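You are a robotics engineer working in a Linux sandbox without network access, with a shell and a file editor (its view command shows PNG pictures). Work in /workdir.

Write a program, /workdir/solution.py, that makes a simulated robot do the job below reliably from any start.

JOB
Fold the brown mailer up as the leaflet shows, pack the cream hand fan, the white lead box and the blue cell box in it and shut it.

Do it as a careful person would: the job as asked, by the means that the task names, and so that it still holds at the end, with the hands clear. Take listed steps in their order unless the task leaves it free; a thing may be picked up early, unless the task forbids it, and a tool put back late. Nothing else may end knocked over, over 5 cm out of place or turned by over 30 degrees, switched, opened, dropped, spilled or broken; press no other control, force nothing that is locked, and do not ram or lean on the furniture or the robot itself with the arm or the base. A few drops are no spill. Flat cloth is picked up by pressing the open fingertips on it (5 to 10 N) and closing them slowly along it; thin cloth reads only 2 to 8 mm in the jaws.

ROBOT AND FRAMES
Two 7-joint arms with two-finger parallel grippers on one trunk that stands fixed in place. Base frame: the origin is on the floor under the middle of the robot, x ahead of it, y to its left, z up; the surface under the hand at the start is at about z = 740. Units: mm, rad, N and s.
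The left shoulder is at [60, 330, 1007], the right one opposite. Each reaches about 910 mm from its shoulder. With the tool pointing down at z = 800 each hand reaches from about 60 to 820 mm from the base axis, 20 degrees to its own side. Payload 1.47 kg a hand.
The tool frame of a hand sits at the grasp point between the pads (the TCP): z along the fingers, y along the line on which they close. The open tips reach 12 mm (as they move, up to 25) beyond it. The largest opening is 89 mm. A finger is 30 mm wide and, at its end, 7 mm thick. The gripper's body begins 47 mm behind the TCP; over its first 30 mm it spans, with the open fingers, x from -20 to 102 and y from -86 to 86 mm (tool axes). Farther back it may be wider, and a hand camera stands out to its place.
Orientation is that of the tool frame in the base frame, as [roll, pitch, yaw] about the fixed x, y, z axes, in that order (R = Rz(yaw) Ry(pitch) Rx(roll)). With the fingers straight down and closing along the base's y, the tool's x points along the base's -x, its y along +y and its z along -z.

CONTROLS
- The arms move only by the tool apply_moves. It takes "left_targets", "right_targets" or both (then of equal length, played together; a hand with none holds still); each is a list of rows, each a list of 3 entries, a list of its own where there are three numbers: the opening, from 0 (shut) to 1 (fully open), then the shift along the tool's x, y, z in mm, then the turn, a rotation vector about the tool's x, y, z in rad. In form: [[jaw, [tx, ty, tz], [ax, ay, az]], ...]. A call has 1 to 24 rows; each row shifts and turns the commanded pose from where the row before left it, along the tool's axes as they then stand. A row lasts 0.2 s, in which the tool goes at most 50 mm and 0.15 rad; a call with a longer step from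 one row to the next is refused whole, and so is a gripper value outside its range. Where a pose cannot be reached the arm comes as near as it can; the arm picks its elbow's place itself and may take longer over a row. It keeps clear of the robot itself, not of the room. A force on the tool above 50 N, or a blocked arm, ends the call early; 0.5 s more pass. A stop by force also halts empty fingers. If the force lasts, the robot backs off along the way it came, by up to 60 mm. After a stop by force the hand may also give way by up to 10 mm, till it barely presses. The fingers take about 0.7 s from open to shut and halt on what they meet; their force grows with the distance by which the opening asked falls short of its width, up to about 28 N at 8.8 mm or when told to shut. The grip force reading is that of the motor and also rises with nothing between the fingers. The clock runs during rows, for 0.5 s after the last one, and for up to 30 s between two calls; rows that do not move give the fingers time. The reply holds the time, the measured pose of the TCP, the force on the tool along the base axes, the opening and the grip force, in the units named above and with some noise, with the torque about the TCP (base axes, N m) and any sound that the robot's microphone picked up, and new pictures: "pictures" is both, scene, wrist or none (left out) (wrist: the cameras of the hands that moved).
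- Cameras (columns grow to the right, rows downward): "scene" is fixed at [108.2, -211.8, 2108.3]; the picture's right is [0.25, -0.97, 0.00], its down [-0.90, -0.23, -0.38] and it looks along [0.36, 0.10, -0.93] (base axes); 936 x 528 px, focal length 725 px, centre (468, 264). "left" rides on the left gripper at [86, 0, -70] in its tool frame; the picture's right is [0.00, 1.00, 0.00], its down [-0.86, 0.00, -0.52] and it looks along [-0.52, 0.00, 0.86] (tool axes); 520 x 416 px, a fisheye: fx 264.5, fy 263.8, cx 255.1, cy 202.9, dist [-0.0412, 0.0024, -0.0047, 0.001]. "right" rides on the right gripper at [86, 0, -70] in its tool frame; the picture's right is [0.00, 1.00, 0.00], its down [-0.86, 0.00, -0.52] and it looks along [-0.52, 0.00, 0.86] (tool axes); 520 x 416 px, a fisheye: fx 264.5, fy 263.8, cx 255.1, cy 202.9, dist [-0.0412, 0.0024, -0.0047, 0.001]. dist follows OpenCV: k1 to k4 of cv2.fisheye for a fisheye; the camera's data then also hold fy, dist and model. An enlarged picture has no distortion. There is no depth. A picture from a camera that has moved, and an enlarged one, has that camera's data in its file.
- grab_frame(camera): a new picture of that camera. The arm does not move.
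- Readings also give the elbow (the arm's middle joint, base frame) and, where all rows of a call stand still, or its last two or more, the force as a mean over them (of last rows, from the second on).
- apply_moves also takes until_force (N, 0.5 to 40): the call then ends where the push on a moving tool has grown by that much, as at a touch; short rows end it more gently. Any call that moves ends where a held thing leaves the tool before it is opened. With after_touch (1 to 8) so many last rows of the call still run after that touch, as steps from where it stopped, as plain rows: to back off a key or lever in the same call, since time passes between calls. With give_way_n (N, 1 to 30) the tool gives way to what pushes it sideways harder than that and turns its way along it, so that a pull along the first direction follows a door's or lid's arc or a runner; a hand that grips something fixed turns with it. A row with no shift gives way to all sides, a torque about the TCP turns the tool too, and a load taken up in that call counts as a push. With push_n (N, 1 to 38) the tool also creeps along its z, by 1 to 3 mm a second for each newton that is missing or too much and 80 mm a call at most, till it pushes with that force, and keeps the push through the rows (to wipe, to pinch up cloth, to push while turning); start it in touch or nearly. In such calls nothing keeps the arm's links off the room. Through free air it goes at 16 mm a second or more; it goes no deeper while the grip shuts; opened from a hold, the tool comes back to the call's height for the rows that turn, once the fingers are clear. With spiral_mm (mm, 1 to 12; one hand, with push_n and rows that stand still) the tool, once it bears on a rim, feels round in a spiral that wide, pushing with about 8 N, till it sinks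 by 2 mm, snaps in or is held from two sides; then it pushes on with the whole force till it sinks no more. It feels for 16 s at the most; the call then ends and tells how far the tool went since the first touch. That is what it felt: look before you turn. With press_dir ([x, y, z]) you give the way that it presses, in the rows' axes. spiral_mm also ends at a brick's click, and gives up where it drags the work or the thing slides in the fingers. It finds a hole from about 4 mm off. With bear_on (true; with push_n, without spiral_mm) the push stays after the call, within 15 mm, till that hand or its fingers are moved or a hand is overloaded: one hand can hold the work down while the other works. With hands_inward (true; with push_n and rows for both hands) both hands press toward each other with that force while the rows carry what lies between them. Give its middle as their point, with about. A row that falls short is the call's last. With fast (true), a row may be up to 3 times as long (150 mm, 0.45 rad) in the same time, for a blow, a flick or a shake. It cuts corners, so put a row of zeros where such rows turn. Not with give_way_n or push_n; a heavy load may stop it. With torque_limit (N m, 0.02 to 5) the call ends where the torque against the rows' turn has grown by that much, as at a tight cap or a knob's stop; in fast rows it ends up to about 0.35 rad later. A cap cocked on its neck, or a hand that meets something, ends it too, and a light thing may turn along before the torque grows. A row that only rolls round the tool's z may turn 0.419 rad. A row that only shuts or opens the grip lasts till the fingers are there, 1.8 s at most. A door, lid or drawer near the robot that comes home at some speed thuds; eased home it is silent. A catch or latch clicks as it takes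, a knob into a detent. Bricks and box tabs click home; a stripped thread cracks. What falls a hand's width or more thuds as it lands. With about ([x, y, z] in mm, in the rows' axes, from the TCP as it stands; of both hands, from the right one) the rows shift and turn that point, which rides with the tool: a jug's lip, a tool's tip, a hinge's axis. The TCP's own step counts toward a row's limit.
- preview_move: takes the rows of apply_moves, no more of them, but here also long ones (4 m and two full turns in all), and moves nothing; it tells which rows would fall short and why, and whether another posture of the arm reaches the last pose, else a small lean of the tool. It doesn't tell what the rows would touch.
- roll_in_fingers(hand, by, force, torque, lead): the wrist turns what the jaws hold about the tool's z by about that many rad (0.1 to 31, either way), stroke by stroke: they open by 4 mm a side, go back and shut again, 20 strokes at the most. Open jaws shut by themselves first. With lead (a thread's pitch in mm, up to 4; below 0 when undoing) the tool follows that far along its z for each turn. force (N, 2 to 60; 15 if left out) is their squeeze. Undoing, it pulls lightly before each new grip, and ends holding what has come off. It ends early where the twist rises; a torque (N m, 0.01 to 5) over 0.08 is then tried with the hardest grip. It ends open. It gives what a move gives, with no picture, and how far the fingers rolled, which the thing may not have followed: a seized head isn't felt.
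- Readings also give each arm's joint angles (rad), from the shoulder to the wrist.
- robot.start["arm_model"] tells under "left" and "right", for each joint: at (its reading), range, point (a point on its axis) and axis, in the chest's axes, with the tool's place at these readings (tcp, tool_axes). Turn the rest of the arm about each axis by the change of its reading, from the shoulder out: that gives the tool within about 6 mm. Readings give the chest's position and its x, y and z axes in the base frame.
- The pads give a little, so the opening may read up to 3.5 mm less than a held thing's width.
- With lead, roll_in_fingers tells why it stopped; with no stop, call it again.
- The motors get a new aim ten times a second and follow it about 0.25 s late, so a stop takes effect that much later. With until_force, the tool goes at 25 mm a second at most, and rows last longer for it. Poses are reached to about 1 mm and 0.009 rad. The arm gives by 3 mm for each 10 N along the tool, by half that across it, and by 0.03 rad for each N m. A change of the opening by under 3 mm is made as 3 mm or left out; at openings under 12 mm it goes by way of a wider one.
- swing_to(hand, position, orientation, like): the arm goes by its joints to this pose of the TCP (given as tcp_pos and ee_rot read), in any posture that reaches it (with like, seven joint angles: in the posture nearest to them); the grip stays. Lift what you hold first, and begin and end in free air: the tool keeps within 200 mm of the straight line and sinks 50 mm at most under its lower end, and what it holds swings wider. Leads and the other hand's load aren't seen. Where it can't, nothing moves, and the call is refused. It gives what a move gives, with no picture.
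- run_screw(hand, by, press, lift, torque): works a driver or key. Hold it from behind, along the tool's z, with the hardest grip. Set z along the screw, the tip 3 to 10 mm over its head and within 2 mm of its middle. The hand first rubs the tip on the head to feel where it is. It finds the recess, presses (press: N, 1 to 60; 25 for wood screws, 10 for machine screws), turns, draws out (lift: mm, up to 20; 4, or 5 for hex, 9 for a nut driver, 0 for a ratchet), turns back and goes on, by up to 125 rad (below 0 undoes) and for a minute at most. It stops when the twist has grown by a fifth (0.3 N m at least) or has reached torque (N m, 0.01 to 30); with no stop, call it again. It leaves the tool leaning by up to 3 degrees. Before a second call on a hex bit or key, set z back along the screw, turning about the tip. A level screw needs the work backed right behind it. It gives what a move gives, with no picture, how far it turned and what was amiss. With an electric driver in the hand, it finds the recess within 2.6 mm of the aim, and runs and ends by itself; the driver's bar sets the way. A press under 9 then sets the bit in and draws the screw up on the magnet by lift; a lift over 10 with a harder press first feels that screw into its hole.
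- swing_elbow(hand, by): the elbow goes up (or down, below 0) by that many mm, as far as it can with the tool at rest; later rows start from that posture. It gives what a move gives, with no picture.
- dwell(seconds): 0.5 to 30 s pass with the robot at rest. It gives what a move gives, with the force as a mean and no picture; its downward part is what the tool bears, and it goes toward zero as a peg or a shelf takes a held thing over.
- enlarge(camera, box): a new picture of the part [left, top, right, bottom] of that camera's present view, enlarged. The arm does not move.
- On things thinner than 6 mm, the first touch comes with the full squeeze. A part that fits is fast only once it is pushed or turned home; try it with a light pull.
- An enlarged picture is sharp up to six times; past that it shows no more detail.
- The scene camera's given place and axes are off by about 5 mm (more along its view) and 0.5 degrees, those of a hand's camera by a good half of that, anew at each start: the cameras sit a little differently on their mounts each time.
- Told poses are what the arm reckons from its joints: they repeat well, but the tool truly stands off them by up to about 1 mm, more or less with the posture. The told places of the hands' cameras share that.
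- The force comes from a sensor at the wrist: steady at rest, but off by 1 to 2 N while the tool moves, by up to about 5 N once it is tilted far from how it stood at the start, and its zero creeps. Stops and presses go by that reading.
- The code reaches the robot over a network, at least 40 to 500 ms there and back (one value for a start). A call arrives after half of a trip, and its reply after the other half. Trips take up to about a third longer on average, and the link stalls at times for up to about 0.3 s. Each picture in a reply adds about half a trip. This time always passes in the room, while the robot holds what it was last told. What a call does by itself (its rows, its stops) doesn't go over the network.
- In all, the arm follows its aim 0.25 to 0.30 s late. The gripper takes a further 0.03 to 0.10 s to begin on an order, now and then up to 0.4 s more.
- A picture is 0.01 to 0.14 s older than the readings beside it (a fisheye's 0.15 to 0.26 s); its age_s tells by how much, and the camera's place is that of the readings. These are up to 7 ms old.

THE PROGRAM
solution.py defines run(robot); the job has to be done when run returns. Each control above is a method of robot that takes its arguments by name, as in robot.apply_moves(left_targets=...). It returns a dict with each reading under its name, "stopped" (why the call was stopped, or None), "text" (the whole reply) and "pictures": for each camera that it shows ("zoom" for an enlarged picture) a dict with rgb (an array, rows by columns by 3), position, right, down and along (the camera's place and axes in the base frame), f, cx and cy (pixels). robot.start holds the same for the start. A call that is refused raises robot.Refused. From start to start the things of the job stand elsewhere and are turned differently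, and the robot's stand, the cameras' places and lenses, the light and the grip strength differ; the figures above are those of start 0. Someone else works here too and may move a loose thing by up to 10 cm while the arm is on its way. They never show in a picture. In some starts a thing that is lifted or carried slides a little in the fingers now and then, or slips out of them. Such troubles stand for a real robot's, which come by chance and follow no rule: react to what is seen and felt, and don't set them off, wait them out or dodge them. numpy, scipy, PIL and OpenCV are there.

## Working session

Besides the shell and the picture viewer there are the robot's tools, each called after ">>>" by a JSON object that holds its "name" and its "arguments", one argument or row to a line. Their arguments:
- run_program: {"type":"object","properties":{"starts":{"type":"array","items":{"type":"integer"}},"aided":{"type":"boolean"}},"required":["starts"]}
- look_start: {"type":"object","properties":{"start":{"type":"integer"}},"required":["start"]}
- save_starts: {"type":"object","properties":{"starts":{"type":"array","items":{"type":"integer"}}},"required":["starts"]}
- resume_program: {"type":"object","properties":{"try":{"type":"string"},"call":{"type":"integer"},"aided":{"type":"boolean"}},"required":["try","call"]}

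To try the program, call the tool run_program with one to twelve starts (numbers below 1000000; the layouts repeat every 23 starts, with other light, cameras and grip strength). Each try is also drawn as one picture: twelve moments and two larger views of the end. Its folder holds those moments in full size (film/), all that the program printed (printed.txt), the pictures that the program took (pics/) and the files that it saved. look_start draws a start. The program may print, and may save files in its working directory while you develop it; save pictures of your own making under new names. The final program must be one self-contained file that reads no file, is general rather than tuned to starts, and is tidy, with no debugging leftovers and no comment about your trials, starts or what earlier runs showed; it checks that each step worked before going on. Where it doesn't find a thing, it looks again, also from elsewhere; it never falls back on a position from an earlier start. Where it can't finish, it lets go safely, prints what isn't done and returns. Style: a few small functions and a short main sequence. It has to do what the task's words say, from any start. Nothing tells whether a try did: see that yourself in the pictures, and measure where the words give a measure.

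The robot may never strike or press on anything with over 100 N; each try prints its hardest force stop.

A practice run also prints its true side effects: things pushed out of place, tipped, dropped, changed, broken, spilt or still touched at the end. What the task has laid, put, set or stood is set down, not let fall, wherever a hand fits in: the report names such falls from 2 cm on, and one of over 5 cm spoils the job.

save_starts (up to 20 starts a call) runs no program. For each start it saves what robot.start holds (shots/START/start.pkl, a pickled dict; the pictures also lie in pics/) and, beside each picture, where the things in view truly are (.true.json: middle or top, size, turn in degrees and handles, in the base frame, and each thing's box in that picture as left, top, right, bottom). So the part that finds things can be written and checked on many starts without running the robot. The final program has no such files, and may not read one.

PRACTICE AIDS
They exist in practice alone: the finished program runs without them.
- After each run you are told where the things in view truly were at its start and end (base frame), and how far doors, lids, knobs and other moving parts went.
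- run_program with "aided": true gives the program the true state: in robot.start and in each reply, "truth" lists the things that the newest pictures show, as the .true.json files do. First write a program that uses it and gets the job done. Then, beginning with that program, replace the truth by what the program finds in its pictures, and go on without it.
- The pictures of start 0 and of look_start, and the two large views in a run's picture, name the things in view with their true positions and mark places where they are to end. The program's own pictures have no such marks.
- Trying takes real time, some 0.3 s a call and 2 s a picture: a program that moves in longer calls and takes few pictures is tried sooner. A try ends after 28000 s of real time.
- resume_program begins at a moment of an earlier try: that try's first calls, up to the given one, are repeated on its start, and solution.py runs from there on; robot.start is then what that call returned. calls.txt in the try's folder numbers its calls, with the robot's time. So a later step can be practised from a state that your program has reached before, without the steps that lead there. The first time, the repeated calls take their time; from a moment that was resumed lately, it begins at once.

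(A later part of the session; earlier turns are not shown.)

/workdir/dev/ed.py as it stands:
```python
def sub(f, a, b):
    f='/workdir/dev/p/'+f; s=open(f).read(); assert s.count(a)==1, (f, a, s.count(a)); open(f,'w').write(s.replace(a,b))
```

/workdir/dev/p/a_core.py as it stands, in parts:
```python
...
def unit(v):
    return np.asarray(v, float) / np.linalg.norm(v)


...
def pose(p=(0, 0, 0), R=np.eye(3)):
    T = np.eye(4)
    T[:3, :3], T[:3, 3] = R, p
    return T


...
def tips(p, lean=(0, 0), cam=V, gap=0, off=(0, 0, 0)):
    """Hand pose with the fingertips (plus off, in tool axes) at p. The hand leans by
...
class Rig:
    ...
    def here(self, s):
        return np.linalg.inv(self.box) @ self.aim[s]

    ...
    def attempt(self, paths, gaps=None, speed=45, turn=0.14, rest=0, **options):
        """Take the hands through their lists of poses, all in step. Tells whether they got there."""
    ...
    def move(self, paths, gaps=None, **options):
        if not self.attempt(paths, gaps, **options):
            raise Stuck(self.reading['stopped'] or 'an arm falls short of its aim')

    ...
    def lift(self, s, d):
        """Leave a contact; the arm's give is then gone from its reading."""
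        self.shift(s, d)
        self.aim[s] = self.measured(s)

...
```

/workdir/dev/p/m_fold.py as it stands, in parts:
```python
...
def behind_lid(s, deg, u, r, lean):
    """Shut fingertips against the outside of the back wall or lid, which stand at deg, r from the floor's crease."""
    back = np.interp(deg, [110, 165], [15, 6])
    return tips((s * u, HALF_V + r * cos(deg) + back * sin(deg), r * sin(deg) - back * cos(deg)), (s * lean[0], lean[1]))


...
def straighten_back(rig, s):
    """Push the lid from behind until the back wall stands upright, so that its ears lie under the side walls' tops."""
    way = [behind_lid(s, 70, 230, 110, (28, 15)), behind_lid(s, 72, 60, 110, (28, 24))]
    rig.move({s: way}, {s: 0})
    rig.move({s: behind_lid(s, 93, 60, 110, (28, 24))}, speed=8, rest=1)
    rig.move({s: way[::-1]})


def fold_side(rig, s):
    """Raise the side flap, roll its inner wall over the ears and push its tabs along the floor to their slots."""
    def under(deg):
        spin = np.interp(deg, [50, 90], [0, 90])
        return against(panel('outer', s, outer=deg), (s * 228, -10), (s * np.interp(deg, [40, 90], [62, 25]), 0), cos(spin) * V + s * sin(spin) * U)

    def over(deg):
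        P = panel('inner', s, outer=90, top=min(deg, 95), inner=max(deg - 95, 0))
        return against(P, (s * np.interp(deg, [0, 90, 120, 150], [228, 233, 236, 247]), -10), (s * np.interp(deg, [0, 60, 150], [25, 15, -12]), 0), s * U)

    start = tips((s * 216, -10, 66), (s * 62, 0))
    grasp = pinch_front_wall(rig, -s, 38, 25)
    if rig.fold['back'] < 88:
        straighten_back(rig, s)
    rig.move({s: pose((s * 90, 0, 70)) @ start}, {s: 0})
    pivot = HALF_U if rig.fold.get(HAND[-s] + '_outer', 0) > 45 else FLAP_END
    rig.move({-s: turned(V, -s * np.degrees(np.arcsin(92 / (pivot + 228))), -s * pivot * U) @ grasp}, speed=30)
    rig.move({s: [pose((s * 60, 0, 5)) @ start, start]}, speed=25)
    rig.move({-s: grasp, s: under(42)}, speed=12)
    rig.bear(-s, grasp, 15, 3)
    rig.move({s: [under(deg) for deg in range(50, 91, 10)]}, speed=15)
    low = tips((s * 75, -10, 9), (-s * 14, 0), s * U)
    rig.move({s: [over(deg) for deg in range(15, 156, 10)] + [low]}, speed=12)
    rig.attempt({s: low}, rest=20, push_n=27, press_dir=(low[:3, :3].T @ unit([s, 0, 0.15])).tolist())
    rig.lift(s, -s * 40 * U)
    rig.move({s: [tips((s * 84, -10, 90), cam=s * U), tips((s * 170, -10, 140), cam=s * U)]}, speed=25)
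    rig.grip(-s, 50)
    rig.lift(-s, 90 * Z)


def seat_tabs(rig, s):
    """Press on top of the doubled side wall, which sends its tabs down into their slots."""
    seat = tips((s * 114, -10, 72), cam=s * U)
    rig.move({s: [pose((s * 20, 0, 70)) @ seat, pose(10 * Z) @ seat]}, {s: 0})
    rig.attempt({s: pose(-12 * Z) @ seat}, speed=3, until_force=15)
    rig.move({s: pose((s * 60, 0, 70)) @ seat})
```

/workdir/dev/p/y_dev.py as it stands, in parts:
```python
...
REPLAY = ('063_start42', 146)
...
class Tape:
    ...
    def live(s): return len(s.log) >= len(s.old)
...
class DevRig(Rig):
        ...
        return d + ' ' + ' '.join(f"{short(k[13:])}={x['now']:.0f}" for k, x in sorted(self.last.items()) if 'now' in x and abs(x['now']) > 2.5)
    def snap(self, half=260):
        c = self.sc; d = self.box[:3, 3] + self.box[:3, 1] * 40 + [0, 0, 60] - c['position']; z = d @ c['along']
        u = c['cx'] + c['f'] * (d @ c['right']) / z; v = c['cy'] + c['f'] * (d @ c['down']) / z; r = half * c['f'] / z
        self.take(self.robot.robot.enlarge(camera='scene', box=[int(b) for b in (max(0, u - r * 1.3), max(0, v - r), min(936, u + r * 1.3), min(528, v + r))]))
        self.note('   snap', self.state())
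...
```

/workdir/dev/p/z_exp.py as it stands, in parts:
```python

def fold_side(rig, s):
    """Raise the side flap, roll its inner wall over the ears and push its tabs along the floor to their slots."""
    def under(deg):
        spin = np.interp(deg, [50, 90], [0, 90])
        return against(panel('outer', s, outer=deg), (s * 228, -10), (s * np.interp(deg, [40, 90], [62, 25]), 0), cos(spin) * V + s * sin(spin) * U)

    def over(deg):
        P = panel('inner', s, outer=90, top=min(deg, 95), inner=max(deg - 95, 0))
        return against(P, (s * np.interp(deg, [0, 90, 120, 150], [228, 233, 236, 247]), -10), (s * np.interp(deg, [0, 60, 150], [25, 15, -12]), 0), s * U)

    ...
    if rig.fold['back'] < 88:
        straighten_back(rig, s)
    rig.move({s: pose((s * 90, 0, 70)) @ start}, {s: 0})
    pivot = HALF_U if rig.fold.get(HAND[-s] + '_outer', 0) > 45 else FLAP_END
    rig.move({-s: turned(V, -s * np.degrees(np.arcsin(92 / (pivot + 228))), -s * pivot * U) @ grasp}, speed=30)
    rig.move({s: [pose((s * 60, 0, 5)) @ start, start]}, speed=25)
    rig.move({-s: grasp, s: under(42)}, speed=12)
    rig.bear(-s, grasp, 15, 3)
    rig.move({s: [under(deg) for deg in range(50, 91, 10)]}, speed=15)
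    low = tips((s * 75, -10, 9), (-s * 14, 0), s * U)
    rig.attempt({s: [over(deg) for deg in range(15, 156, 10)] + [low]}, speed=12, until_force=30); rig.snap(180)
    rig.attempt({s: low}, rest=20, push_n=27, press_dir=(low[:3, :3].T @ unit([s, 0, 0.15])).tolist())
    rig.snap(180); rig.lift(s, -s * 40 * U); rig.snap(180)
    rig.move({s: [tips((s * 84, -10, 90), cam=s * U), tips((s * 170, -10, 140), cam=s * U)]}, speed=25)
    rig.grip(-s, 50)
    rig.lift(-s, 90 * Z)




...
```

View /workdir/dev/sheet.png

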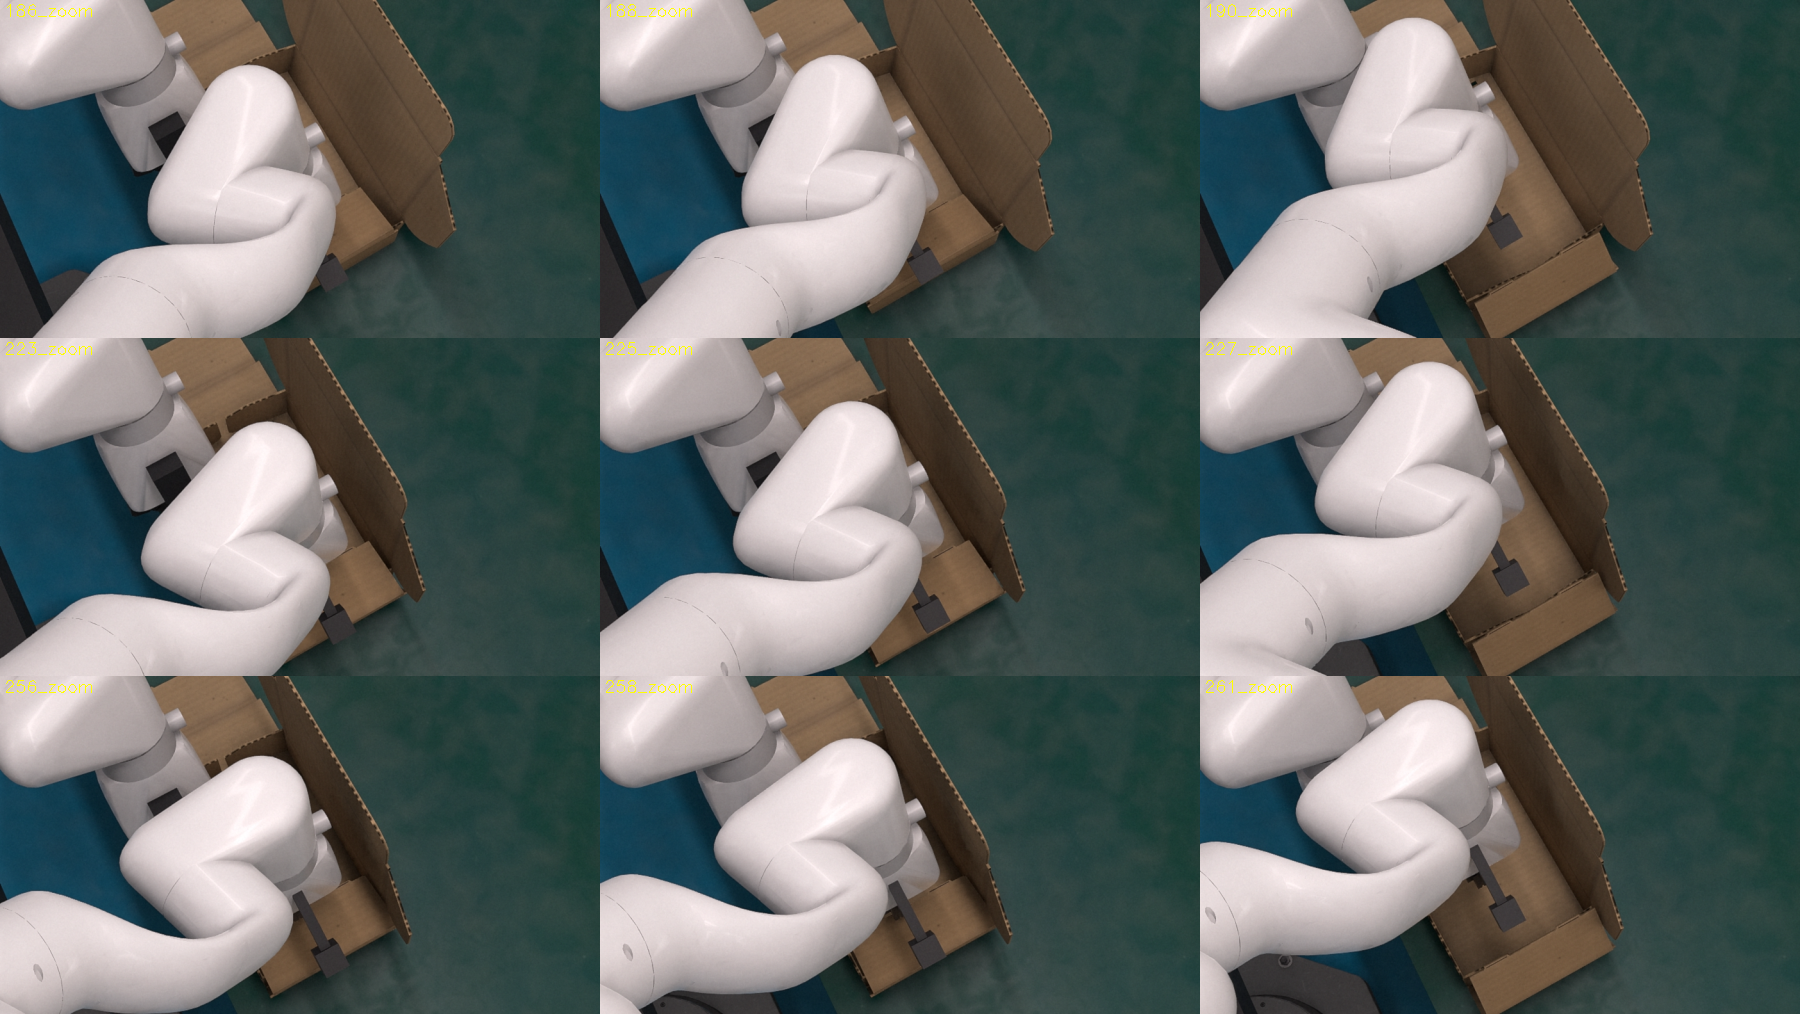

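```bash
cd /workdir/dev; python3 - <<'E'
src=open('p/m_fold.py').read()
i=src.index('def fold_side'); j=src.index('def seat_tabs')
f=src[i:j]
f=f.replace("    rig.move({s: [over(deg) for deg in range(15, 156, 10)] + [low]}, speed=12)\n","""    for u, z, lean in ((133, 85, 25), (118, 80, 22), (104, 77, 18), (88, 75, 12)):
        rig.move({s: tips((s * u, -10, z), (s * lean, 0), s * U)}, speed=12); rig.snap(180)
    rig.move({s: [over(deg) for deg in range(95, 156, 10)] + [low]}, speed=12, until_force=20); rig.snap(180)
""")
f=f.replace("    rig.lift(s, -s * 40 * U)\n","    rig.snap(180); raise SystemExit\n")
open('p/z_exp.py','w').write('\n\n'+f)
E
./rp 063_start42 146
```

```text
REPLAY = ('063_start42', 146)
```

>>> {"name": "resume_program", "arguments": {
  "try": "063_start42",
  "call": 146,
  "aided": true
}}

```text
start 42: the program ran to its end; ended at 372 s after 12 calls; force stops 0; side effects: mailer front is still touched; mailer right inner is still touched; picture: runs/067_start42/film.png
truly, at the start (base frame, mm): brown mailer middle [505.0, -117.0, 741.0], turned -77.0 degrees; cream hand fan middle [553.0, 300.0, 761.0], turned -57.0 degrees; brown mailer inside top [509.0, -116.0, 743.0], turned -77.0 degrees; white lead box middle [466.0, -455.0, 750.0], turned 144.0 degrees; blue cell box middle [761.0, -303.0, 751.0], turned -65.0 degrees; brown mailer left inner wall middle [454.0, 104.0, 741.0], turned to 0.0 degrees (shut 90.0, open 0.0); brown mailer left wall top middle [462.0, 68.0, 741.0], turned to 0.0 degrees (shut 90.0, open 0.0); brown mailer left outer wall middle [471.0, 31.0, 741.0], turned to 0.0 degrees (shut 90.0, open 0.0); brown mailer left front ear middle [365.0, 4.0, 741.0], turned to -0.0 degrees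 (shut 90.0, open 0.0); brown mailer left back ear middle [578.0, 53.0, 741.0], turned to 0.0 degrees (shut 90.0, open 0.0); brown mailer right front ear middle [432.0, -288.0, 741.0], turned to -0.0 degrees (shut 90.0, open 0.0); brown mailer front wall middle [397.0, -142.0, 741.0], turned to 0.0 degrees (shut 90.0, open 0.0); brown mailer right outer wall middle [539.0, -266.0, 741.0], turned to 0.0 degrees (shut 90.0, open 0.0); brown mailer right wall top middle [548.0, -302.0, 741.0], turned to 0.0 degrees (shut 90.0, open 0.0); brown mailer left lid wing middle [691.0, 62.0, 741.0], turned to 0.0 degrees (shut 90.0, open 0.0); brown mailer right inner wall middle [556.0, -338.0, 741.0], turned to 0.0 degrees (shut 90.0, open 0.0)
truly, at the end (base frame, mm): brown mailer middle [460.0, -7.0, 746.0], turned -90.0 degrees; cream hand fan middle [503.0, 368.0, 761.0], turned -57.0 degrees; brown mailer inside top [464.0, -7.0, 747.0], turned -90.0 degrees; white lead box middle [466.0, -455.0, 750.0], turned 144.0 degrees; blue cell box middle [671.0, -422.0, 751.0], turned -64.0 degrees; brown mailer right inner wall middle [460.0, -118.0, 786.0], turned to 120.4 degrees (shut 90.0, open 0.0); brown mailer right outer wall middle [460.0, -124.0, 783.0], turned to 90.4 degrees (shut 90.0, open 0.0); brown mailer right front ear middle [418.0, -121.0, 781.0], turned to 89.9 degrees (shut 90.0, open 0.0); brown mailer right wall top middle [459.0, -120.0, 819.0], turned to 59.2 degrees (shut 90.0, open 0.0); brown mailer front wall middle [383.0, -6.0, 778.0], turned to 89.6 degrees (shut 90.0, open 0.0); brown mailer right back ear middle [505.0, -121.0, 786.0], turned to 90.0 degrees (shut 90.0, open 0.0); brown mailer left front ear middle [418.0, 114.0, 775.0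], turned to 81.7 degrees (shut 90.0, open 0.0); brown mailer back wall middle [540.0, -6.0, 781.0], turned to 83.7 degrees (shut 90.0, open 0.0); brown mailer left outer wall middle [460.0, 145.0, 743.0], turned to 1.5 degrees (shut 90.0, open 0.0); brown mailer left back ear middle [505.0, 113.0, 780.0], turned to 82.6 degrees (shut 90.0, open 0.0); brown mailer right lid wing middle [546.0, -136.0, 896.0], turned to 12.5 degrees (shut 90.0, open 0.0)
truly, parts that move: brown mailer left inner wall turns from 90 (shut) to 0 (open) degrees: 0 at the start, 0 to 0 on the way, 0 at the end; brown mailer left wall top turns from 90 (shut) to 0 (open) degrees: 0 at the start, 0 to 1 on the way, 1 at the end; brown mailer left outer wall turns from 90 (shut) to 0 (open) degrees: 0 at the start, 0 to 1.5 on the way, 1.5 at the end; brown mailer left front ear turns from 90 (shut) to 0 (open) degrees: -0 at the start, -0 to 81.7 on the way, 81.7 at the end; brown mailer left back ear turns from 90 (shut) to 0 (open) degrees: 0 at the start, 0 to 82.7 on the way, 82.6 at the end; brown mailer right front ear turns from 90 (shut) to 0 (open) degrees: -0 at the start, -0 to 107.9 on the way, 89.9 at the end; brown mailer front wall turns from 90 (shut) to 0 (open) degrees: 0 at the start, 0 to 90 on the way, 89.6 at the end; brown mailer right outer wall turns from 90 (shut) to 0 (open) degrees: 0 at the start, 0 to 90.9 on the way, 90.4 at the end
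['== fold the right side'] 85s real
```

```bash
cd /workdir/dev; sed -n '/^146/,$p' ../runs/067_start42/log.txt | grep -v -E "view_from|LOOK" | cut -c1-200 | head -20
```

```text
146 t335 fold_side:1107 r[133 -11 111] F[ 1 -1  0] g0
147 t356 fold_side:1110 r[133 -10  85] F[1 0 0] g0
   snap d=[-2.4  3.5  0.7] t0 bw=76 fw=90 lbe=83 lfe=82 rbe=89 rfe=90 riw=3 rlw=12 row=88 rwt=3
148 t357 fold_side:1110 r[120  -9  81] F[ 7 -1  3] g0
   snap d=[-2.4  3.5  0.7] t0 bw=76 fw=90 lbe=83 lfe=82 rbe=93 rfe=96 riw=10 rlw=12 row=91 rwt=26
149 t359 fold_side:1110 r[106  -8  80] F[6 0 5] g0
   snap d=[-2.4  3.5  0.7] t0 bw=77 fw=90 lbe=83 lfe=82 rbe=97 rfe=102 riw=15 rlw=12 row=91 rwt=49
150 t361 fold_side:1110 r[91 -7 80] F[ 6 -1  8] g0
   snap d=[-2.4  3.5  0.7] t0 bw=78 fw=90 lbe=83 lfe=82 rbe=97 rfe=108 riw=29 rlw=12 row=91 rwt=49
151 t366 fold_side:1111 r[69 -9 14] F[-4  2  5] g0
   snap d=[0.6 4.4 0.7] t0 bw=82 fw=90 lbe=83 lfe=82 rbe=90 rfe=90 riw=108 rlw=12 row=89 rwt=46
152 t372 fold_side:1112 r[113 -14  19] F[-26  -6   0] g0
   snap d=[17.6  2.8 -2.3] t2 bw=84 fw=90 lbe=83 lfe=82 rbe=90 rfe=90 riw=120 rlw=12 row=90 rwt=59
```

```bash
cd /workdir/dev; python3 - <<'E'
src=open('p/m_fold.py').read()
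i=src.index('def fold_side'); j=src.index('def seat_tabs')
f=src[i:j]
f=f.replace("    rig.move({s: [under(deg) for deg in range(50, 91, 10)]}, speed=15)\n","""    if not rig.robot.live() and len(rig.robot.log) < 150:
        rig.move({s: [under(deg) for deg in range(50, 91, 10)]}, speed=15)
        rig.move({s: [over(deg) for deg in range(15, 156, 10)] + [tips((s * 75, -10, 9), (-s * 14, 0), s * U)]}, speed=12)
    for deg, r in ((50, 222), (60, 215), (70, 209), (80, 204), (90, 201)):
        rig.move({s: under(deg, r)}, speed=15); rig.snap(180)
""")
f=f.replace("def under(deg):","def under(deg, r=228):").replace("(s * 228, -10), (s * np.interp(deg, [40","(s * r, -10), (s * np.interp(deg, [40")
f=f.replace("    rig.move({s: [over(deg) for deg in range(15, 156, 10)] + [low]}, speed=12)\n","""    for u, z, lean in ((118, 80, 22), (104, 77, 18), (88, 75, 12)):
        rig.move({s: tips((s * u, -10, z), (s * lean, 0), s * U)}, speed=12); rig.snap(180)
    rig.move({s: [over(deg) for deg in range(95, 116, 10)]}, speed=12, until_force=20); rig.snap(180)
    rig.move({s: [over(deg) for deg in range(125, 156, 10)] + [low]}, speed=12, until_force=20); rig.snap(180)
""")
f=f.replace("    rig.lift(s, -s * 40 * U)\n","    rig.snap(180); rig.lift(s, -s * 40 * U)\n")
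f+='''

def seat_tabs(rig, s):
    seat = tips((s * 114, -10, 72), cam=s * U)
    rig.move({s: [pose((s * 20, 0, 70)) @ seat, pose(10 * Z) @ seat]}, {s: 0})
    rig.attempt({s: pose(-12 * Z) @ seat}, speed=3, until_force=15)
    rig.move({s: pose((s * 60, 0, 70)) @ seat}); rig.snap(180)
    raise SystemExit
'''
open('p/z_exp.py','w').write('\n\n'+f)
E
./rp 063_start42 170
```

```text
REPLAY = ('063_start42', 170)
```

>>> {"name": "resume_program", "arguments": {
  "try": "063_start42",
  "call": 170,
  "aided": true
}}

```text
start 42: the program ran to its end; ended at 518 s after 66 calls; force stops 1, the hardest at 56 N; side effects: none; picture: runs/068_start42/film.png
truly, at the start (base frame, mm): brown mailer middle [505.0, -117.0, 741.0], turned -77.0 degrees; cream hand fan middle [553.0, 300.0, 761.0], turned -57.0 degrees; brown mailer inside top [509.0, -116.0, 743.0], turned -77.0 degrees; white lead box middle [466.0, -455.0, 750.0], turned 144.0 degrees; blue cell box middle [761.0, -303.0, 751.0], turned -65.0 degrees; brown mailer left inner wall middle [454.0, 104.0, 741.0], turned to 0.0 degrees (shut 90.0, open 0.0); brown mailer left wall top middle [462.0, 68.0, 741.0], turned to 0.0 degrees (shut 90.0, open 0.0); brown mailer left outer wall middle [471.0, 31.0, 741.0], turned to 0.0 degrees (shut 90.0, open 0.0); brown mailer left front ear middle [365.0, 4.0, 741.0], turned to -0.0 degrees (shut 90.0, open 0.0); brown mailer left back ear middle [578.0, 53.0, 741.0], turned to 0.0 degrees (shut 90.0, open 0.0); brown mailer right front ear middle [432.0, -288.0, 741.0], turned to -0.0 degrees (shut 90.0, open 0.0); brown mailer front wall middle [397.0, -142.0, 741.0], turned to 0.0 degrees (shut 90.0, open 0.0); brown mailer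 right outer wall middle [539.0, -266.0, 741.0], turned to 0.0 degrees (shut 90.0, open 0.0); brown mailer right wall top middle [548.0, -302.0, 741.0], turned to 0.0 degrees (shut 90.0, open 0.0); brown mailer left lid wing middle [691.0, 62.0, 741.0], turned to 0.0 degrees (shut 90.0, open 0.0); brown mailer right inner wall middle [556.0, -338.0, 741.0], turned to 0.0 degrees (shut 90.0, open 0.0)
truly, at the end (base frame, mm): brown mailer middle [473.0, 11.0, 741.0], turned -93.0 degrees; cream hand fan middle [503.0, 368.0, 761.0], turned -57.0 degrees; brown mailer inside top [477.0, 11.0, 743.0], turned -93.0 degrees; white lead box middle [466.0, -455.0, 750.0], turned 144.0 degrees; blue cell box middle [671.0, -422.0, 751.0], turned -64.0 degrees; brown mailer right lid wing middle [544.0, -126.0, 887.0], turned to 8.9 degrees (shut 90.0, open 0.0); brown mailer left lid wing middle [564.0, 139.0, 887.0], turned to 1.2 degrees (shut 90.0, open 0.0); brown mailer right inner wall middle [465.0, -122.0, 818.0], turned to 69.9 degrees (shut 90.0, open 0.0); brown mailer tuck flap middle [561.0, 6.0, 990.0], turned to -0.0 degrees (shut 90.0, open 0.0); brown mailer right wall top middle [463.0, -150.0, 798.0], turned to 29.4 degrees (shut 90.0, open 0.0); brown mailer left front ear middle [428.0, 134.0, 782.0], turned to 81.4 degrees (shut 90.0, open 0.0); brown mailer right front ear middle [414.0, -105.0, 782.0], turned to 82.4 degrees (shut 90.0, open 0.0); brown mailer right outer wall middle [465.0, -128.0, 768.0], turned to 50.9 degrees (shut 90.0, open 0.0); brown mailer left inner wall middle [487.0, 237.0, 743.0], turned to 1.0 degrees (shut 90.0, open 0.0); brown mailer lid middle [556.0, 6.0, 884.0], turned to 0.4 degrees (shut 90.0, open 0.0); brown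 mailer left wall top middle [485.0, 201.0, 742.0], turned to 1.0 degrees (shut 90.0, open 0.0)
truly, parts that move: brown mailer left inner wall turns from 90 (shut) to 0 (open) degrees: 0 at the start, 0 to 1.7 on the way, 1 at the end; brown mailer left wall top turns from 90 (shut) to 0 (open) degrees: 0 at the start, 0 to 1.9 on the way, 1 at the end; brown mailer left outer wall turns from 90 (shut) to 0 (open) degrees: 0 at the start, 0 to 6.9 on the way, 0 at the end; brown mailer left front ear turns from 90 (shut) to 0 (open) degrees: -0 at the start, -0 to 81.7 on the way, 81.4 at the end; brown mailer left back ear turns from 90 (shut) to 0 (open) degrees: 0 at the start, 0 to 82.7 on the way, 82.3 at the end; brown mailer right front ear turns from 90 (shut) to 0 (open) degrees: -0 at the start, -0 to 90 on the way, 82.4 at the end; brown mailer front wall turns from 90 (shut) to 0 (open) degrees: 0 at the start, 0 to 91.6 on the way, 74.3 at the end; brown mailer right outer wall turns from 90 (shut) to 0 (open) degrees: 0 at the start, 0 to 90.4 on the way, 50.9 at the end
Trouble in trying to fold the right side: stopped in row 18 (right hand): the force on the tool passed its limit at 56 N (the readings are from after the stop); the commanded pose is now the measured one
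Trouble in trying to fold the right side: stopped in row 4 (right hand): the force on the tool changed by as much as was asked; the commanded pose now lies on the row's line, as far along as the tool got
Not done: could not fold the right side
['== fold the right side'] 214s real
```

```bash
cd /workdir/dev; sed -n '/^170/,$p' ../runs/068_start42/log.txt | grep -v -E "view_from" | cut -c1-200 | head -40
```

```text
170 t395 fold_side:1106 l[-38 -74  41] F[-2 -4 15] g3
171 t425 fold_side:1111 r[194 -10  74] F[0 0 0] g0
   snap d=[ 2.6  3.4 -0.1] t0 bw=88 fw=90 lbe=82 lfe=82 rbe=86 rfe=87 riw=48 rlw=9 row=46 rwt=20
172 t427 fold_side:1111 r[178 -10  78] F[1 0 0] g0
   snap d=[ 2.6  3.4 -0.1] t0 bw=88 fw=90 lbe=82 lfe=82 rbe=86 rfe=87 riw=48 rlw=9 row=46 rwt=20
173 t429 fold_side:1111 r[165 -10  81] F[0 0 0] g0
   snap d=[ 2.6  3.4 -0.1] t0 bw=88 fw=90 lbe=82 lfe=82 rbe=86 rfe=87 riw=48 rlw=9 row=48 rwt=20
174 t431 fold_side:1111 r[151 -10  82] F[1 0 0] g0
   snap d=[ 2.6  3.4 -0.1] t0 bw=88 fw=90 lbe=82 lfe=82 rbe=86 rfe=88 riw=54 rlw=9 row=57 rwt=22
175 t433 fold_side:1111 r[135 -10  83] F[1 0 0] g0
   snap d=[ 2.6  3.4 -0.1] t0 bw=88 fw=90 lbe=82 lfe=82 rbe=87 rfe=88 riw=59 rlw=9 row=65 rwt=24
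176 t435 fold_side:1114 r[121 -10  82] F[ 3 -3  8] g0
   snap d=[ 2.6  3.4 -0.1] t0 bw=88 fw=90 lbe=82 lfe=82 rbe=88 rfe=89 riw=62 rlw=9 row=73 rwt=31
177 t436 fold_side:1114 r[106  -9  80] F[ 1 -2  9] g0
   snap d=[ 2.6  3.4 -0.1] t0 bw=88 fw=90 lbe=82 lfe=82 rbe=89 rfe=89 riw=68 rlw=9 row=84 rwt=38
178 t438 fold_side:1114 r[90 -9 77] F[1 0 5] g0
   snap d=[ 2.6  3.4 -0.1] t0 bw=88 fw=90 lbe=82 lfe=82 rbe=90 rfe=90 riw=70 rlw=9 row=90 rwt=37
179 t440 fold_side:1115 r[72 -9 58] F[0 1 2] g0
   snap d=[ 2.6  3.4 -0.1] t0 bw=88 fw=90 lbe=82 lfe=82 rbe=89 rfe=89 riw=87 rlw=9 row=84 rwt=36
180 t444 fold_side:1116 r[ 77 -11   8] F[-1  0  0] g0
   snap d=[ 2.6  3.4 -0.1] t0 bw=88 fw=90 lbe=82 lfe=82 rbe=90 rfe=90 riw=120 rlw=9 row=89 rwt=38
181 t449 fold_side:1117 r[115 -14  18] F[-27  -4   0] g0
   snap d=[19.6  4.4 -3.1] t2 bw=88 fw=90 lbe=82 lfe=82 rbe=90 rfe=90 riw=121 rlw=9 row=90 rwt=59
182 t451 fold_side:1118 r[ 93 -10  14] F[-1  1  0] g0
183 t454 fold_side:1119 r[169  -9 140] F[0 0 0] g0
184 t456 fold_side:1120 l[-40 -75  31] F[0 0 0] g50
185 t457 fold_side:1121 l[-39 -75 121] F[0 0 0] g50
LOOK [468.9   8.1 -91.5] moved [ 6.5  5.2 -1.5] miss 0.029 seen 0.99 l=-7 f=76 b=94 ro=50 | true d=[0.1 0.1 0.5] t0 lfe=82 rbe=86 rfe=82 riw=70 rlw=9 row=51 rwt=31
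== fold the right side
191 t471 pinch_front_wall:736 l[-40 -91 107] F[0 0 0] g70
192 t473 pinch_front_wall:737 l[-41 -77  47] F[0 0 0] g70
193 t475 pinch_front_wall:738 l[-38 -77  42] F[0 0 3] g3
194 t477 fold_side:1101 r[305 -10 136] F[0 0 0] g0
195 t478 fold_side:1103 l[-50 -78  83] F[0 0 1] g3
196 t480 fold_side:1104 r[215 -10  66] F[1 0 0] g0
197 t482 fold_side:1105 l[-38 -78  42] F[0 1 1] g3 r[205 -10  69] F[1 0 0] g0
198 t483 fold_side:1106 l[-37 -77  42] F[-2 -4 15] g3
199 t485 fold_side:1111 r[191 -10  76] F[0 0 0] g0
   snap d=[ 0.1 -0.9  0.5] t0 bw=87 fw=90 lbe=82 lfe=81 rbe=86 rfe=88 riw=70 rlw=9 row=50 rwt=30
200 t486 fold_side:1111 r[176 -10  80] F[0 0 0] g0
```

```bash
cd /workdir/dev; grep -h -E "fold_side:(859|860)|seat_tabs:870" ../runs/063_start{34,35,43,44,45}/log.txt | sed 's/; the commanded.*//; s/the force on the tool changed by asked./touch/' | cut -c1-170; grep -n "rig.attempt({s: pose(-12" ../runs/063_start34/solution.py; grep -h "lid top" ../runs/06[13]*/log.txt
```

```text
162 t401 fold_side:859 r[ 73 -11   9] F[-2 -1  1] g0
163 t406 fold_side:860 r[111 -13  19] F[-26  -6  -2] g0
173 t430 seat_tabs:870 r[114  -9  83] F[ 0 -1  1] g0
185 t459 fold_side:859 l[-73 -10  10] F[2 0 1] g0
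186 t464 fold_side:860 l[-112  -12   19] F[26 -5 -3] g0
196 t486 seat_tabs:870 l[-114  -10   82] F[ 1  0 -1] g0
138 t299 fold_side:859 r[ 74 -11   9] F[-2  0  0] g0
139 t303 fold_side:860 r[116 -14  20] F[-27  -5  -2] g0
149 t322 seat_tabs:870 r[113 -10  83] F[0 0 0] g0
161 t346 fold_side:859 l[-74 -12   8] F[ 3 -1  3] g0
162 t351 fold_side:860 l[-112  -16   17] F[26 -4 -2] g0
172 t369 seat_tabs:870 l[-114  -10   81] F[0 0 0] g0
158 t335 fold_side:859 r[ 75 -10   9] F[-2  0  2] g0
159 t340 fold_side:860 r[114 -14  20] F[-26  -5  -2] g0
169 t358 seat_tabs:870 r[114 -10  82] F[-1  0  0] g0
181 t382 fold_side:859 l[-74  -9  10] F[ 2 -1  3] g0
182 t387 fold_side:860 l[-112  -12   20] F[26 -5 -3] g0
192 t405 seat_tabs:870 l[-114  -10   82] F[ 0 -1  0] g0
159 t367 fold_side:859 r[ 74 -10   9] F[-2  0  1] g0
160 t372 fold_side:860 r[114 -13  20] F[-26  -5  -3] g0
170 t392 seat_tabs:870 r[114 -10  82] F[0 0 0] g0
182 t418 fold_side:859 l[-74 -11  10] F[ 1 -1  1] g0
183 t423 fold_side:860 l[-112  -13   20] F[25 -5 -3] g0
193 t444 seat_tabs:870 l[-114  -11   82] F[-1  0  0] g0
169 t370 fold_side:859 r[ 74 -11  10] F[-2  0  2] g0
170 t375 fold_side:860 r[114 -13  21] F[-26  -4  -2] g0
180 t394 seat_tabs:870 r[113 -10  81] F[0 0 0] g0
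192 t422 fold_side:859 l[-73 -11  10] F[ 2 -1  3] g0
193 t427 fold_side:860 l[-111  -14   19] F[26 -5 -3] g0
203 t447 seat_tabs:870 l[-114  -10   82] F[0 0 0] g0
871:    rig.attempt({s: pose(-12 * Z) @ seat}, speed=3, until_force=15)
lid top 4.52
lid top -0.675
lid top -0.275
lid top -0.275
lid top 0.425
```

```bash
cd /workdir/dev; python3 - <<'E'
src=open('p/m_fold.py').read()
i=src.index('def fold_side'); j=src.index('def seat_tabs')
f=src[i:j]
f=f.replace("    rig.move({s: [under(deg) for deg in range(50, 91, 10)]}, speed=15)\n","""    if not rig.robot.live() and len(rig.robot.log) < 150:
        rig.move({s: [under(deg) for deg in range(50, 91, 10)]}, speed=15)
        if REPLAY[1] > 146:
            rig.move({s: [over(deg) for deg in range(15, 156, 10)] + [tips((s * 75, -10, 9), (-s * 14, 0), s * U)]}, speed=12)
    else:
        rig.move({s: [under(deg, r) for deg, r in ((50, 222), (60, 215), (70, 209), (80, 204))]}, speed=15)
""")
f=f.replace("def under(deg):","def under(deg, r=228):").replace("(s * 228, -10), (s * np.interp(deg, [40","(s * r, -10), (s * np.interp(deg, [40")
f=f.replace("    rig.move({s: [over(deg) for deg in range(15, 156, 10)] + [low]}, speed=12)\n","""    high = pose(18 * Z) @ low
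    rig.move({s: [tips((s * u, -10, z), (s * lean, 0), s * U) for u, z, lean in ((133, 85, 25), (118, 80, 22), (104, 77, 18), (88, 75, 12))] + [over(deg) for deg in range(95, 146, 10)] + [high]}, speed=12, until_force=22); rig.snap(180)
""")
f=f.replace("    rig.attempt({s: low}, rest=20, push_n=27, press_dir=(low[:3, :3].T @ unit([s, 0, 0.15])).tolist())\n","""    rig.attempt({s: high}, rest=16, push_n=27, press_dir=(low[:3, :3].T @ unit([s, 0, 0])).tolist(), bear_on=True); rig.snap(180)
    rig.attempt({s: pose(-20 * Z) @ rig.here(s)}, speed=2, rest=4, push_n=27, press_dir=(low[:3, :3].T @ unit([s, 0, 0])).tolist())
""")
f=f.replace("    rig.lift(s, -s * 40 * U)\n","    rig.snap(180); rig.lift(s, (-s * 40, 0, 6)); rig.snap(180)\n")
f=f.replace("    rig.lift(-s, 90 * Z)\n","    rig.lift(-s, 90 * Z); rig.snap(180); raise SystemExit\n")
open('p/z_exp.py','w').write('\n\n'+f)
E
./rp 063_start42 170
```

```text
REPLAY = ('063_start42', 170)
```

>>> {"name": "resume_program", "arguments": {
  "try": "063_start42",
  "call": 170,
  "aided": true
}}

```text
start 42: the program ran to its end; ended at 451 s after 13 calls; force stops 0; side effects: none; picture: runs/069_start42/film.png
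truly, at the start (base frame, mm): brown mailer middle [505.0, -117.0, 741.0], turned -77.0 degrees; cream hand fan middle [553.0, 300.0, 761.0], turned -57.0 degrees; brown mailer inside top [509.0, -116.0, 743.0], turned -77.0 degrees; white lead box middle [466.0, -455.0, 750.0], turned 144.0 degrees; blue cell box middle [761.0, -303.0, 751.0], turned -65.0 degrees; brown mailer left inner wall middle [454.0, 104.0, 741.0], turned to 0.0 degrees (shut 90.0, open 0.0); brown mailer left wall top middle [462.0, 68.0, 741.0], turned to 0.0 degrees (shut 90.0, open 0.0); brown mailer left outer wall middle [471.0, 31.0, 741.0], turned to 0.0 degrees (shut 90.0, open 0.0); brown mailer left front ear middle [365.0, 4.0, 741.0], turned to -0.0 degrees (shut 90.0, open 0.0); brown mailer left back ear middle [578.0, 53.0, 741.0], turned to 0.0 degrees (shut 90.0, open 0.0); brown mailer right front ear middle [432.0, -288.0, 741.0], turned to -0.0 degrees (shut 90.0, open 0.0); brown mailer front wall middle [397.0, -142.0, 741.0], turned to 0.0 degrees (shut 90.0, open 0.0); brown mailer right outer wall middle [539.0, -266.0, 741.0], turned to 0.0 degrees (shut 90.0, open 0.0); brown mailer right wall top middle [548.0, -302.0, 741.0], turned to 0.0 degrees (shut 90.0, open 0.0); brown mailer left lid wing middle [691.0, 62.0, 741.0], turned to 0.0 degrees (shut 90.0, open 0.0); brown mailer right inner wall middle [556.0, -338.0, 741.0], turned to 0.0 degrees (shut 90.0, open 0.0)
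truly, at the end (base frame, mm): brown mailer middle [469.0, 6.0, 741.0], turned -91.0 degrees; cream hand fan middle [503.0, 368.0, 761.0], turned -57.0 degrees; brown mailer inside top [473.0, 6.0, 743.0], turned -91.0 degrees; white lead box middle [466.0, -455.0, 750.0], turned 144.0 degrees; blue cell box middle [671.0, -422.0, 751.0], turned -64.0 degrees; brown mailer right inner wall middle [466.0, -125.0, 816.0], turned to 69.9 degrees (shut 90.0, open 0.0); brown mailer right lid wing middle [543.0, -128.0, 887.0], turned to 8.8 degrees (shut 90.0, open 0.0); brown mailer right wall top middle [466.0, -155.0, 798.0], turned to 32.9 degrees (shut 90.0, open 0.0); brown mailer front wall middle [383.0, 8.0, 774.0], turned to 74.3 degrees (shut 90.0, open 0.0); brown mailer left front ear middle [419.0, 127.0, 782.0], turned to 81.5 degrees (shut 90.0, open 0.0); brown mailer right front ear middle [414.0, -112.0, 782.0], turned to 82.5 degrees (shut 90.0, open 0.0); brown mailer right outer wall middle [466.0, -133.0, 768.0], turned to 50.9 degrees (shut 90.0, open 0.0); brown mailer right back ear middle [509.0, -112.0, 775.0], turned to 86.0 degrees (shut 90.0, open 0.0); brown mailer lid middle [550.0, 5.0, 884.0], turned to 0.6 degrees (shut 90.0, open 0.0); brown mailer left back ear middle [514.0, 125.0, 775.0], turned to 82.4 degrees (shut 90.0, open 0.0); brown mailer left lid wing middle [552.0, 138.0, 887.0], turned to 1.2 degrees (shut 90.0, open 0.0)
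truly, parts that move: brown mailer left inner wall turns from 90 (shut) to 0 (open) degrees: 0 at the start, 0 to 0 on the way, 0 at the end; brown mailer left wall top turns from 90 (shut) to 0 (open) degrees: 0 at the start, 0 to 1 on the way, 0.9 at the end; brown mailer left outer wall turns from 90 (shut) to 0 (open) degrees: 0 at the start, 0 to 0.8 on the way, 0.4 at the end; brown mailer left front ear turns from 90 (shut) to 0 (open) degrees: -0 at the start, -0 to 81.5 on the way, 81.5 at the end; brown mailer left back ear turns from 90 (shut) to 0 (open) degrees: 0 at the start, 0 to 82.4 on the way, 82.4 at the end; brown mailer right front ear turns from 90 (shut) to 0 (open) degrees: -0 at the start, -0 to 90 on the way, 82.5 at the end; brown mailer front wall turns from 90 (shut) to 0 (open) degrees: 0 at the start, 0 to 90.2 on the way, 74.3 at the end; brown mailer right outer wall turns from 90 (shut) to 0 (open) degrees: 0 at the start, 0 to 90.4 on the way, 50.9 at the end
Trouble in trying to fold the right side: stopped in row 18 (right hand): the force on the tool passed its limit at 56 N (the readings are from after the stop); the commanded pose is now the measured one
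['== fold the right side'] 119s real
```

```bash
cd /workdir/dev; sed -n '/^170/,$p' ../runs/069_start42/log.txt | grep -v -E "view_from" | cut -c1-200 | head -40
```

```text
170 t395 fold_side:1106 l[-38 -74  41] F[-2 -4 15] g3
171 t428 fold_side:1112 r[152 -10  82] F[1 0 0] g0
172 t435 fold_side:1115 r[ 77 -10  26] F[-1  0  1] g0
   snap d=[ 2.6  3.4 -0.1] t0 bw=88 fw=90 lbe=82 lfe=82 rbe=90 rfe=90 riw=114 rlw=9 row=89 rwt=39
173 t439 fold_side:1116 r[112 -14  27] F[-25  -4   0] g0
   snap d=[17.6  4.4 -2.1] t2 bw=88 fw=90 lbe=82 lfe=82 rbe=90 rfe=90 riw=121 rlw=9 row=90 rwt=58
174 t443 fold_side:1117 r[113  -9  16] F[-27  -1  11] g0
   snap d=[17.6  4.4 -2.1] t0 bw=88 fw=89 lbe=82 lfe=82 rbe=90 rfe=90 riw=119 rlw=9 row=90 rwt=60
175 t445 fold_side:1118 r[ 95 -10   9] F[-1  0  0] g0
   snap d=[ 9.6  5.4 -1.1] t0 bw=88 fw=89 lbe=82 lfe=82 rbe=90 rfe=90 riw=118 rlw=9 row=90 rwt=51
176 t447 fold_side:1119 r[170 -11 140] F[1 0 0] g0
177 t449 fold_side:1120 l[-39 -75  31] F[0 0 0] g50
178 t450 fold_side:1121 l[-40 -76 122] F[0 0 0] g50
   snap d=[ 8.6  5.4 -1.1] t0 fw=74 lbe=82 lfe=82 rbe=86 rfe=82 riw=70 rlw=9 row=51 rwt=33
```

```bash
cd /workdir/dev; rm p/z_exp.py; cat ed.py; python3 - <<'E'
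from ed import sub
sub('m_fold.py','''    """Push the lid from behind until the back wall stands upright, so that its ears lie under the side walls' tops."""''',
'''    """Push the lid from behind until the back wall stands nearly upright: its ears then
    lie under the side walls' tops, and the lid's wings are still clear of the rising flaps."""''')
sub('m_fold.py','behind_lid(s, 93, 60, 110, (28, 24))','behind_lid(s, 87.5, 60, 110, (28, 24))')
sub('m_fold.py','''    rig.move({s: [under(deg) for deg in range(50, 91, 10)]}, speed=15)
''','''    rig.snap()  # DEV
    rig.move({s: [under(deg) for deg in range(50, 91, 10)]}, speed=15)
    rig.snap()  # DEV
''')
sub('m_fold.py','+ [low]}, speed=12)\n','+ [low]}, speed=12, until_force=22)\n    rig.snap()  # DEV\n')
sub('y_dev.py','''    def snap(self, half=260):
''','''    def snap(self, half=260):
        if not self.truth or not self.robot.live() or globals().get('MOCK'): return
''')
E
./rp 063_start42 137; cat mock.py | head -80
```

```text
def sub(f, a, b):
    f='/workdir/dev/p/'+f; s=open(f).read(); assert s.count(a)==1, (f, a, s.count(a)); open(f,'w').write(s.replace(a,b))
REPLAY = ('063_start42', 137)
import sys, pickle, json, glob, numpy as np, importlib.util, io, contextlib
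from scipy.spatial.transform import Rotation as Rot
sys.path.insert(0, '/workdir/dev')
from lib0 import fk, ik, LO, HI, pose
EDGES = dict(zip(range(23), [350,200,300,300,300,350,400,300,350,300,200,300,300,400,350,350,300,300,450,350,300,300,300]))
STRAIGHT = 1.15
class Mock:
    class Refused(Exception): pass
    def __init__(s, n):
        s.start = pickle.load(open(f'/workdir/shots/{n}/start.pkl', 'rb')); s.tr = {}
        for f in glob.glob(f'/workdir/shots/{n}/pics/*.true.json'):
            for v in json.load(open(f)).values():
                if isinstance(v, list): s.tr.update({x['name']: x for x in v})
        s.q = {h: np.array(s.start[h + '_joint angles']) for h in ('left', 'right')}
        s.T = {h: pose(s.start[h + '_tcp_pos'], Rot.from_euler('xyz', s.start[h + '_ee_rot']).as_matrix()) for h in s.q}
        s.gap = {h: 88.8 for h in s.q}; s.t = 0; s.n = 0; s.bad = {}; s.log = []
    def names(s):
        f = sys._getframe(); names = []
        while f:
            if f.f_code.co_filename.endswith('solution.py'): names.append((f.f_code.co_name, f.f_lineno, f.f_locals))
            f = f.f_back
        return [n for n in names if n[0] not in ('f', 'call', 'move', 'attempt', 'shift', 'grip', 'press', 'bear', 'lift', 'swing')]
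    def reply(s):
        s.n += 1; N = s.names(); width = next((s.m.ITEMS[n[2]['name']].width for n in N if n[0] in ('pick', 'park', 'pack', 'carry')), 3)
        r = dict(time=s.t, stopped=None, text='', pictures=s.start['pictures'], heard='click, click')
        for h in s.q:
            r[h + '_tcp_pos'] = s.T[h][:3, 3].tolist(); r[h + '_ee_rot'] = Rot.from_matrix(s.T[h][:3, :3]).as_euler('xyz').tolist()
            r[h + '_finger_gap'] = s.gap[h] or width; r[h + '_contact_force'] = [0, 0, 0.]; r[h + '_joint angles'] = s.q[h].tolist()
        return r
    def solve(s, h, key):
        q, e = ik(h, s.T[h], s.q[h], np.array([0, 0.2, -0.2, 0, 0, 0, 0]), 25)
        if q[3] < 0.45: q2 = q.copy(); q2[1] -= 0.3; q2[3] = 1.0; q, e = ik(h, s.T[h], q2, np.array([0, 0.2, -0.2, 0, 0, 0, 0]), 25)
        s.q[h] = q; m = np.minimum(q - LO, HI - q)
        why = 'reach' if e > 0.01 else f'J{m.argmin()+1}' if m.min() < 0.08 else 'straight' if q[3] < STRAIGHT else None
        if why: s.bad.setdefault(f'{key} {h[0]} {why}', 0); s.bad[f'{key} {h[0]} {why}'] += 1
    def apply_moves(s, left_targets=None, right_targets=None, **kw):
        rows = {h: r for h, r in (('left', left_targets), ('right', right_targets)) if r}; key = '%s:%d' % s.names()[0][:2]
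        for i in range(len(next(iter(rows.values())))):
            for h, r in rows.items():
                j, d, w = r[i]; assert np.linalg.norm(d) <= 50.01 and np.linalg.norm(w) <= 0.1501 and 0 <= j <= 1
                s.T[h] = s.T[h] @ pose(d, Rot.from_rotvec(w).as_matrix()); s.gap[h] = j * 88.8; s.solve(h, key)
            s.t += 0.2; s.log.append((key, dict(s.T), dict(s.gap), dict(s.q)))
        s.t += 0.7
        return s.reply()
    def swing_to(s, hand, position, orientation, like=None):
        s.T[hand] = pose(position, Rot.from_euler('xyz', orientation).as_matrix()); s.q[hand] = ik(hand, s.T[hand], like)[0]; s.solve(hand, 'swing'); s.t += 4
        return s.reply()
    def __getattr__(s, k): return lambda **a: s.reply()
def load():
    sp = importlib.util.spec_from_file_location('solution', '/workdir/solution.py'); m = importlib.util.module_from_spec(sp); sp.loader.exec_module(m); m.MOCK = True; return m
def play(m, n):
    r = Mock(n); r.m = m; b = r.tr['brown mailer']; yaw = -45 if n == 18 else -90
    def place(k): x = r.tr[k]; return m.on_table(*x['centre'][:2], x['yaw'] + 90 * ('fan' in k))
    def measure(rig, pictures, e, w=0):
        if any(x[0] == 'drag_to_edge' for x in r.names()): rig.box = m.overhanging(rig)
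        rig.fold.update({**e, **({'lid': 88} if e.get('lid', 0) > 70 else {})}); return True
    def item(rig, k, p, w): rig.items.setdefault(k, place(k)); return True
    m.search_blank = lambda *a: place('brown mailer'); m.calibrate = lambda *a: True; m.measure = measure; m.search_item = item; m.shows = lambda *a: True; m.SNAP = ()
    m.find_edge = lambda *a: m.on_table(0, 0, yaw) @ m.pose(EDGES[n] * m.V); m.sight = lambda rig, k, p, g, *a, **b: (g, 0, 1)
    m.votes = lambda rig, p, frame, reach, step, *a: np.float32(np.add.outer(frame[:3, 1] @ rig.edge[:3, 1] * np.arange(-reach, reach + 1, step), frame[:3, 0] @ rig.edge[:3, 1] * np.arange(-reach, reach + 1, step)) + (frame - rig.edge)[:3, 3] @ rig.edge[:3, 1] > 0)
    out = io.StringIO()
    with contextlib.redirect_stdout(out): m.run(r)
    return r, out.getvalue()
if __name__ == '__main__':
    m = load()
    for n in map(int, sys.argv[1:]):
        r, out = play(m, n); print(n, EDGES[n], f'{r.t:.0f}s {r.n} calls', sum('park' in l for l in m.DevRig.me.lines) // 2, 'parked', r.bad, out[:out.index('[')])
```

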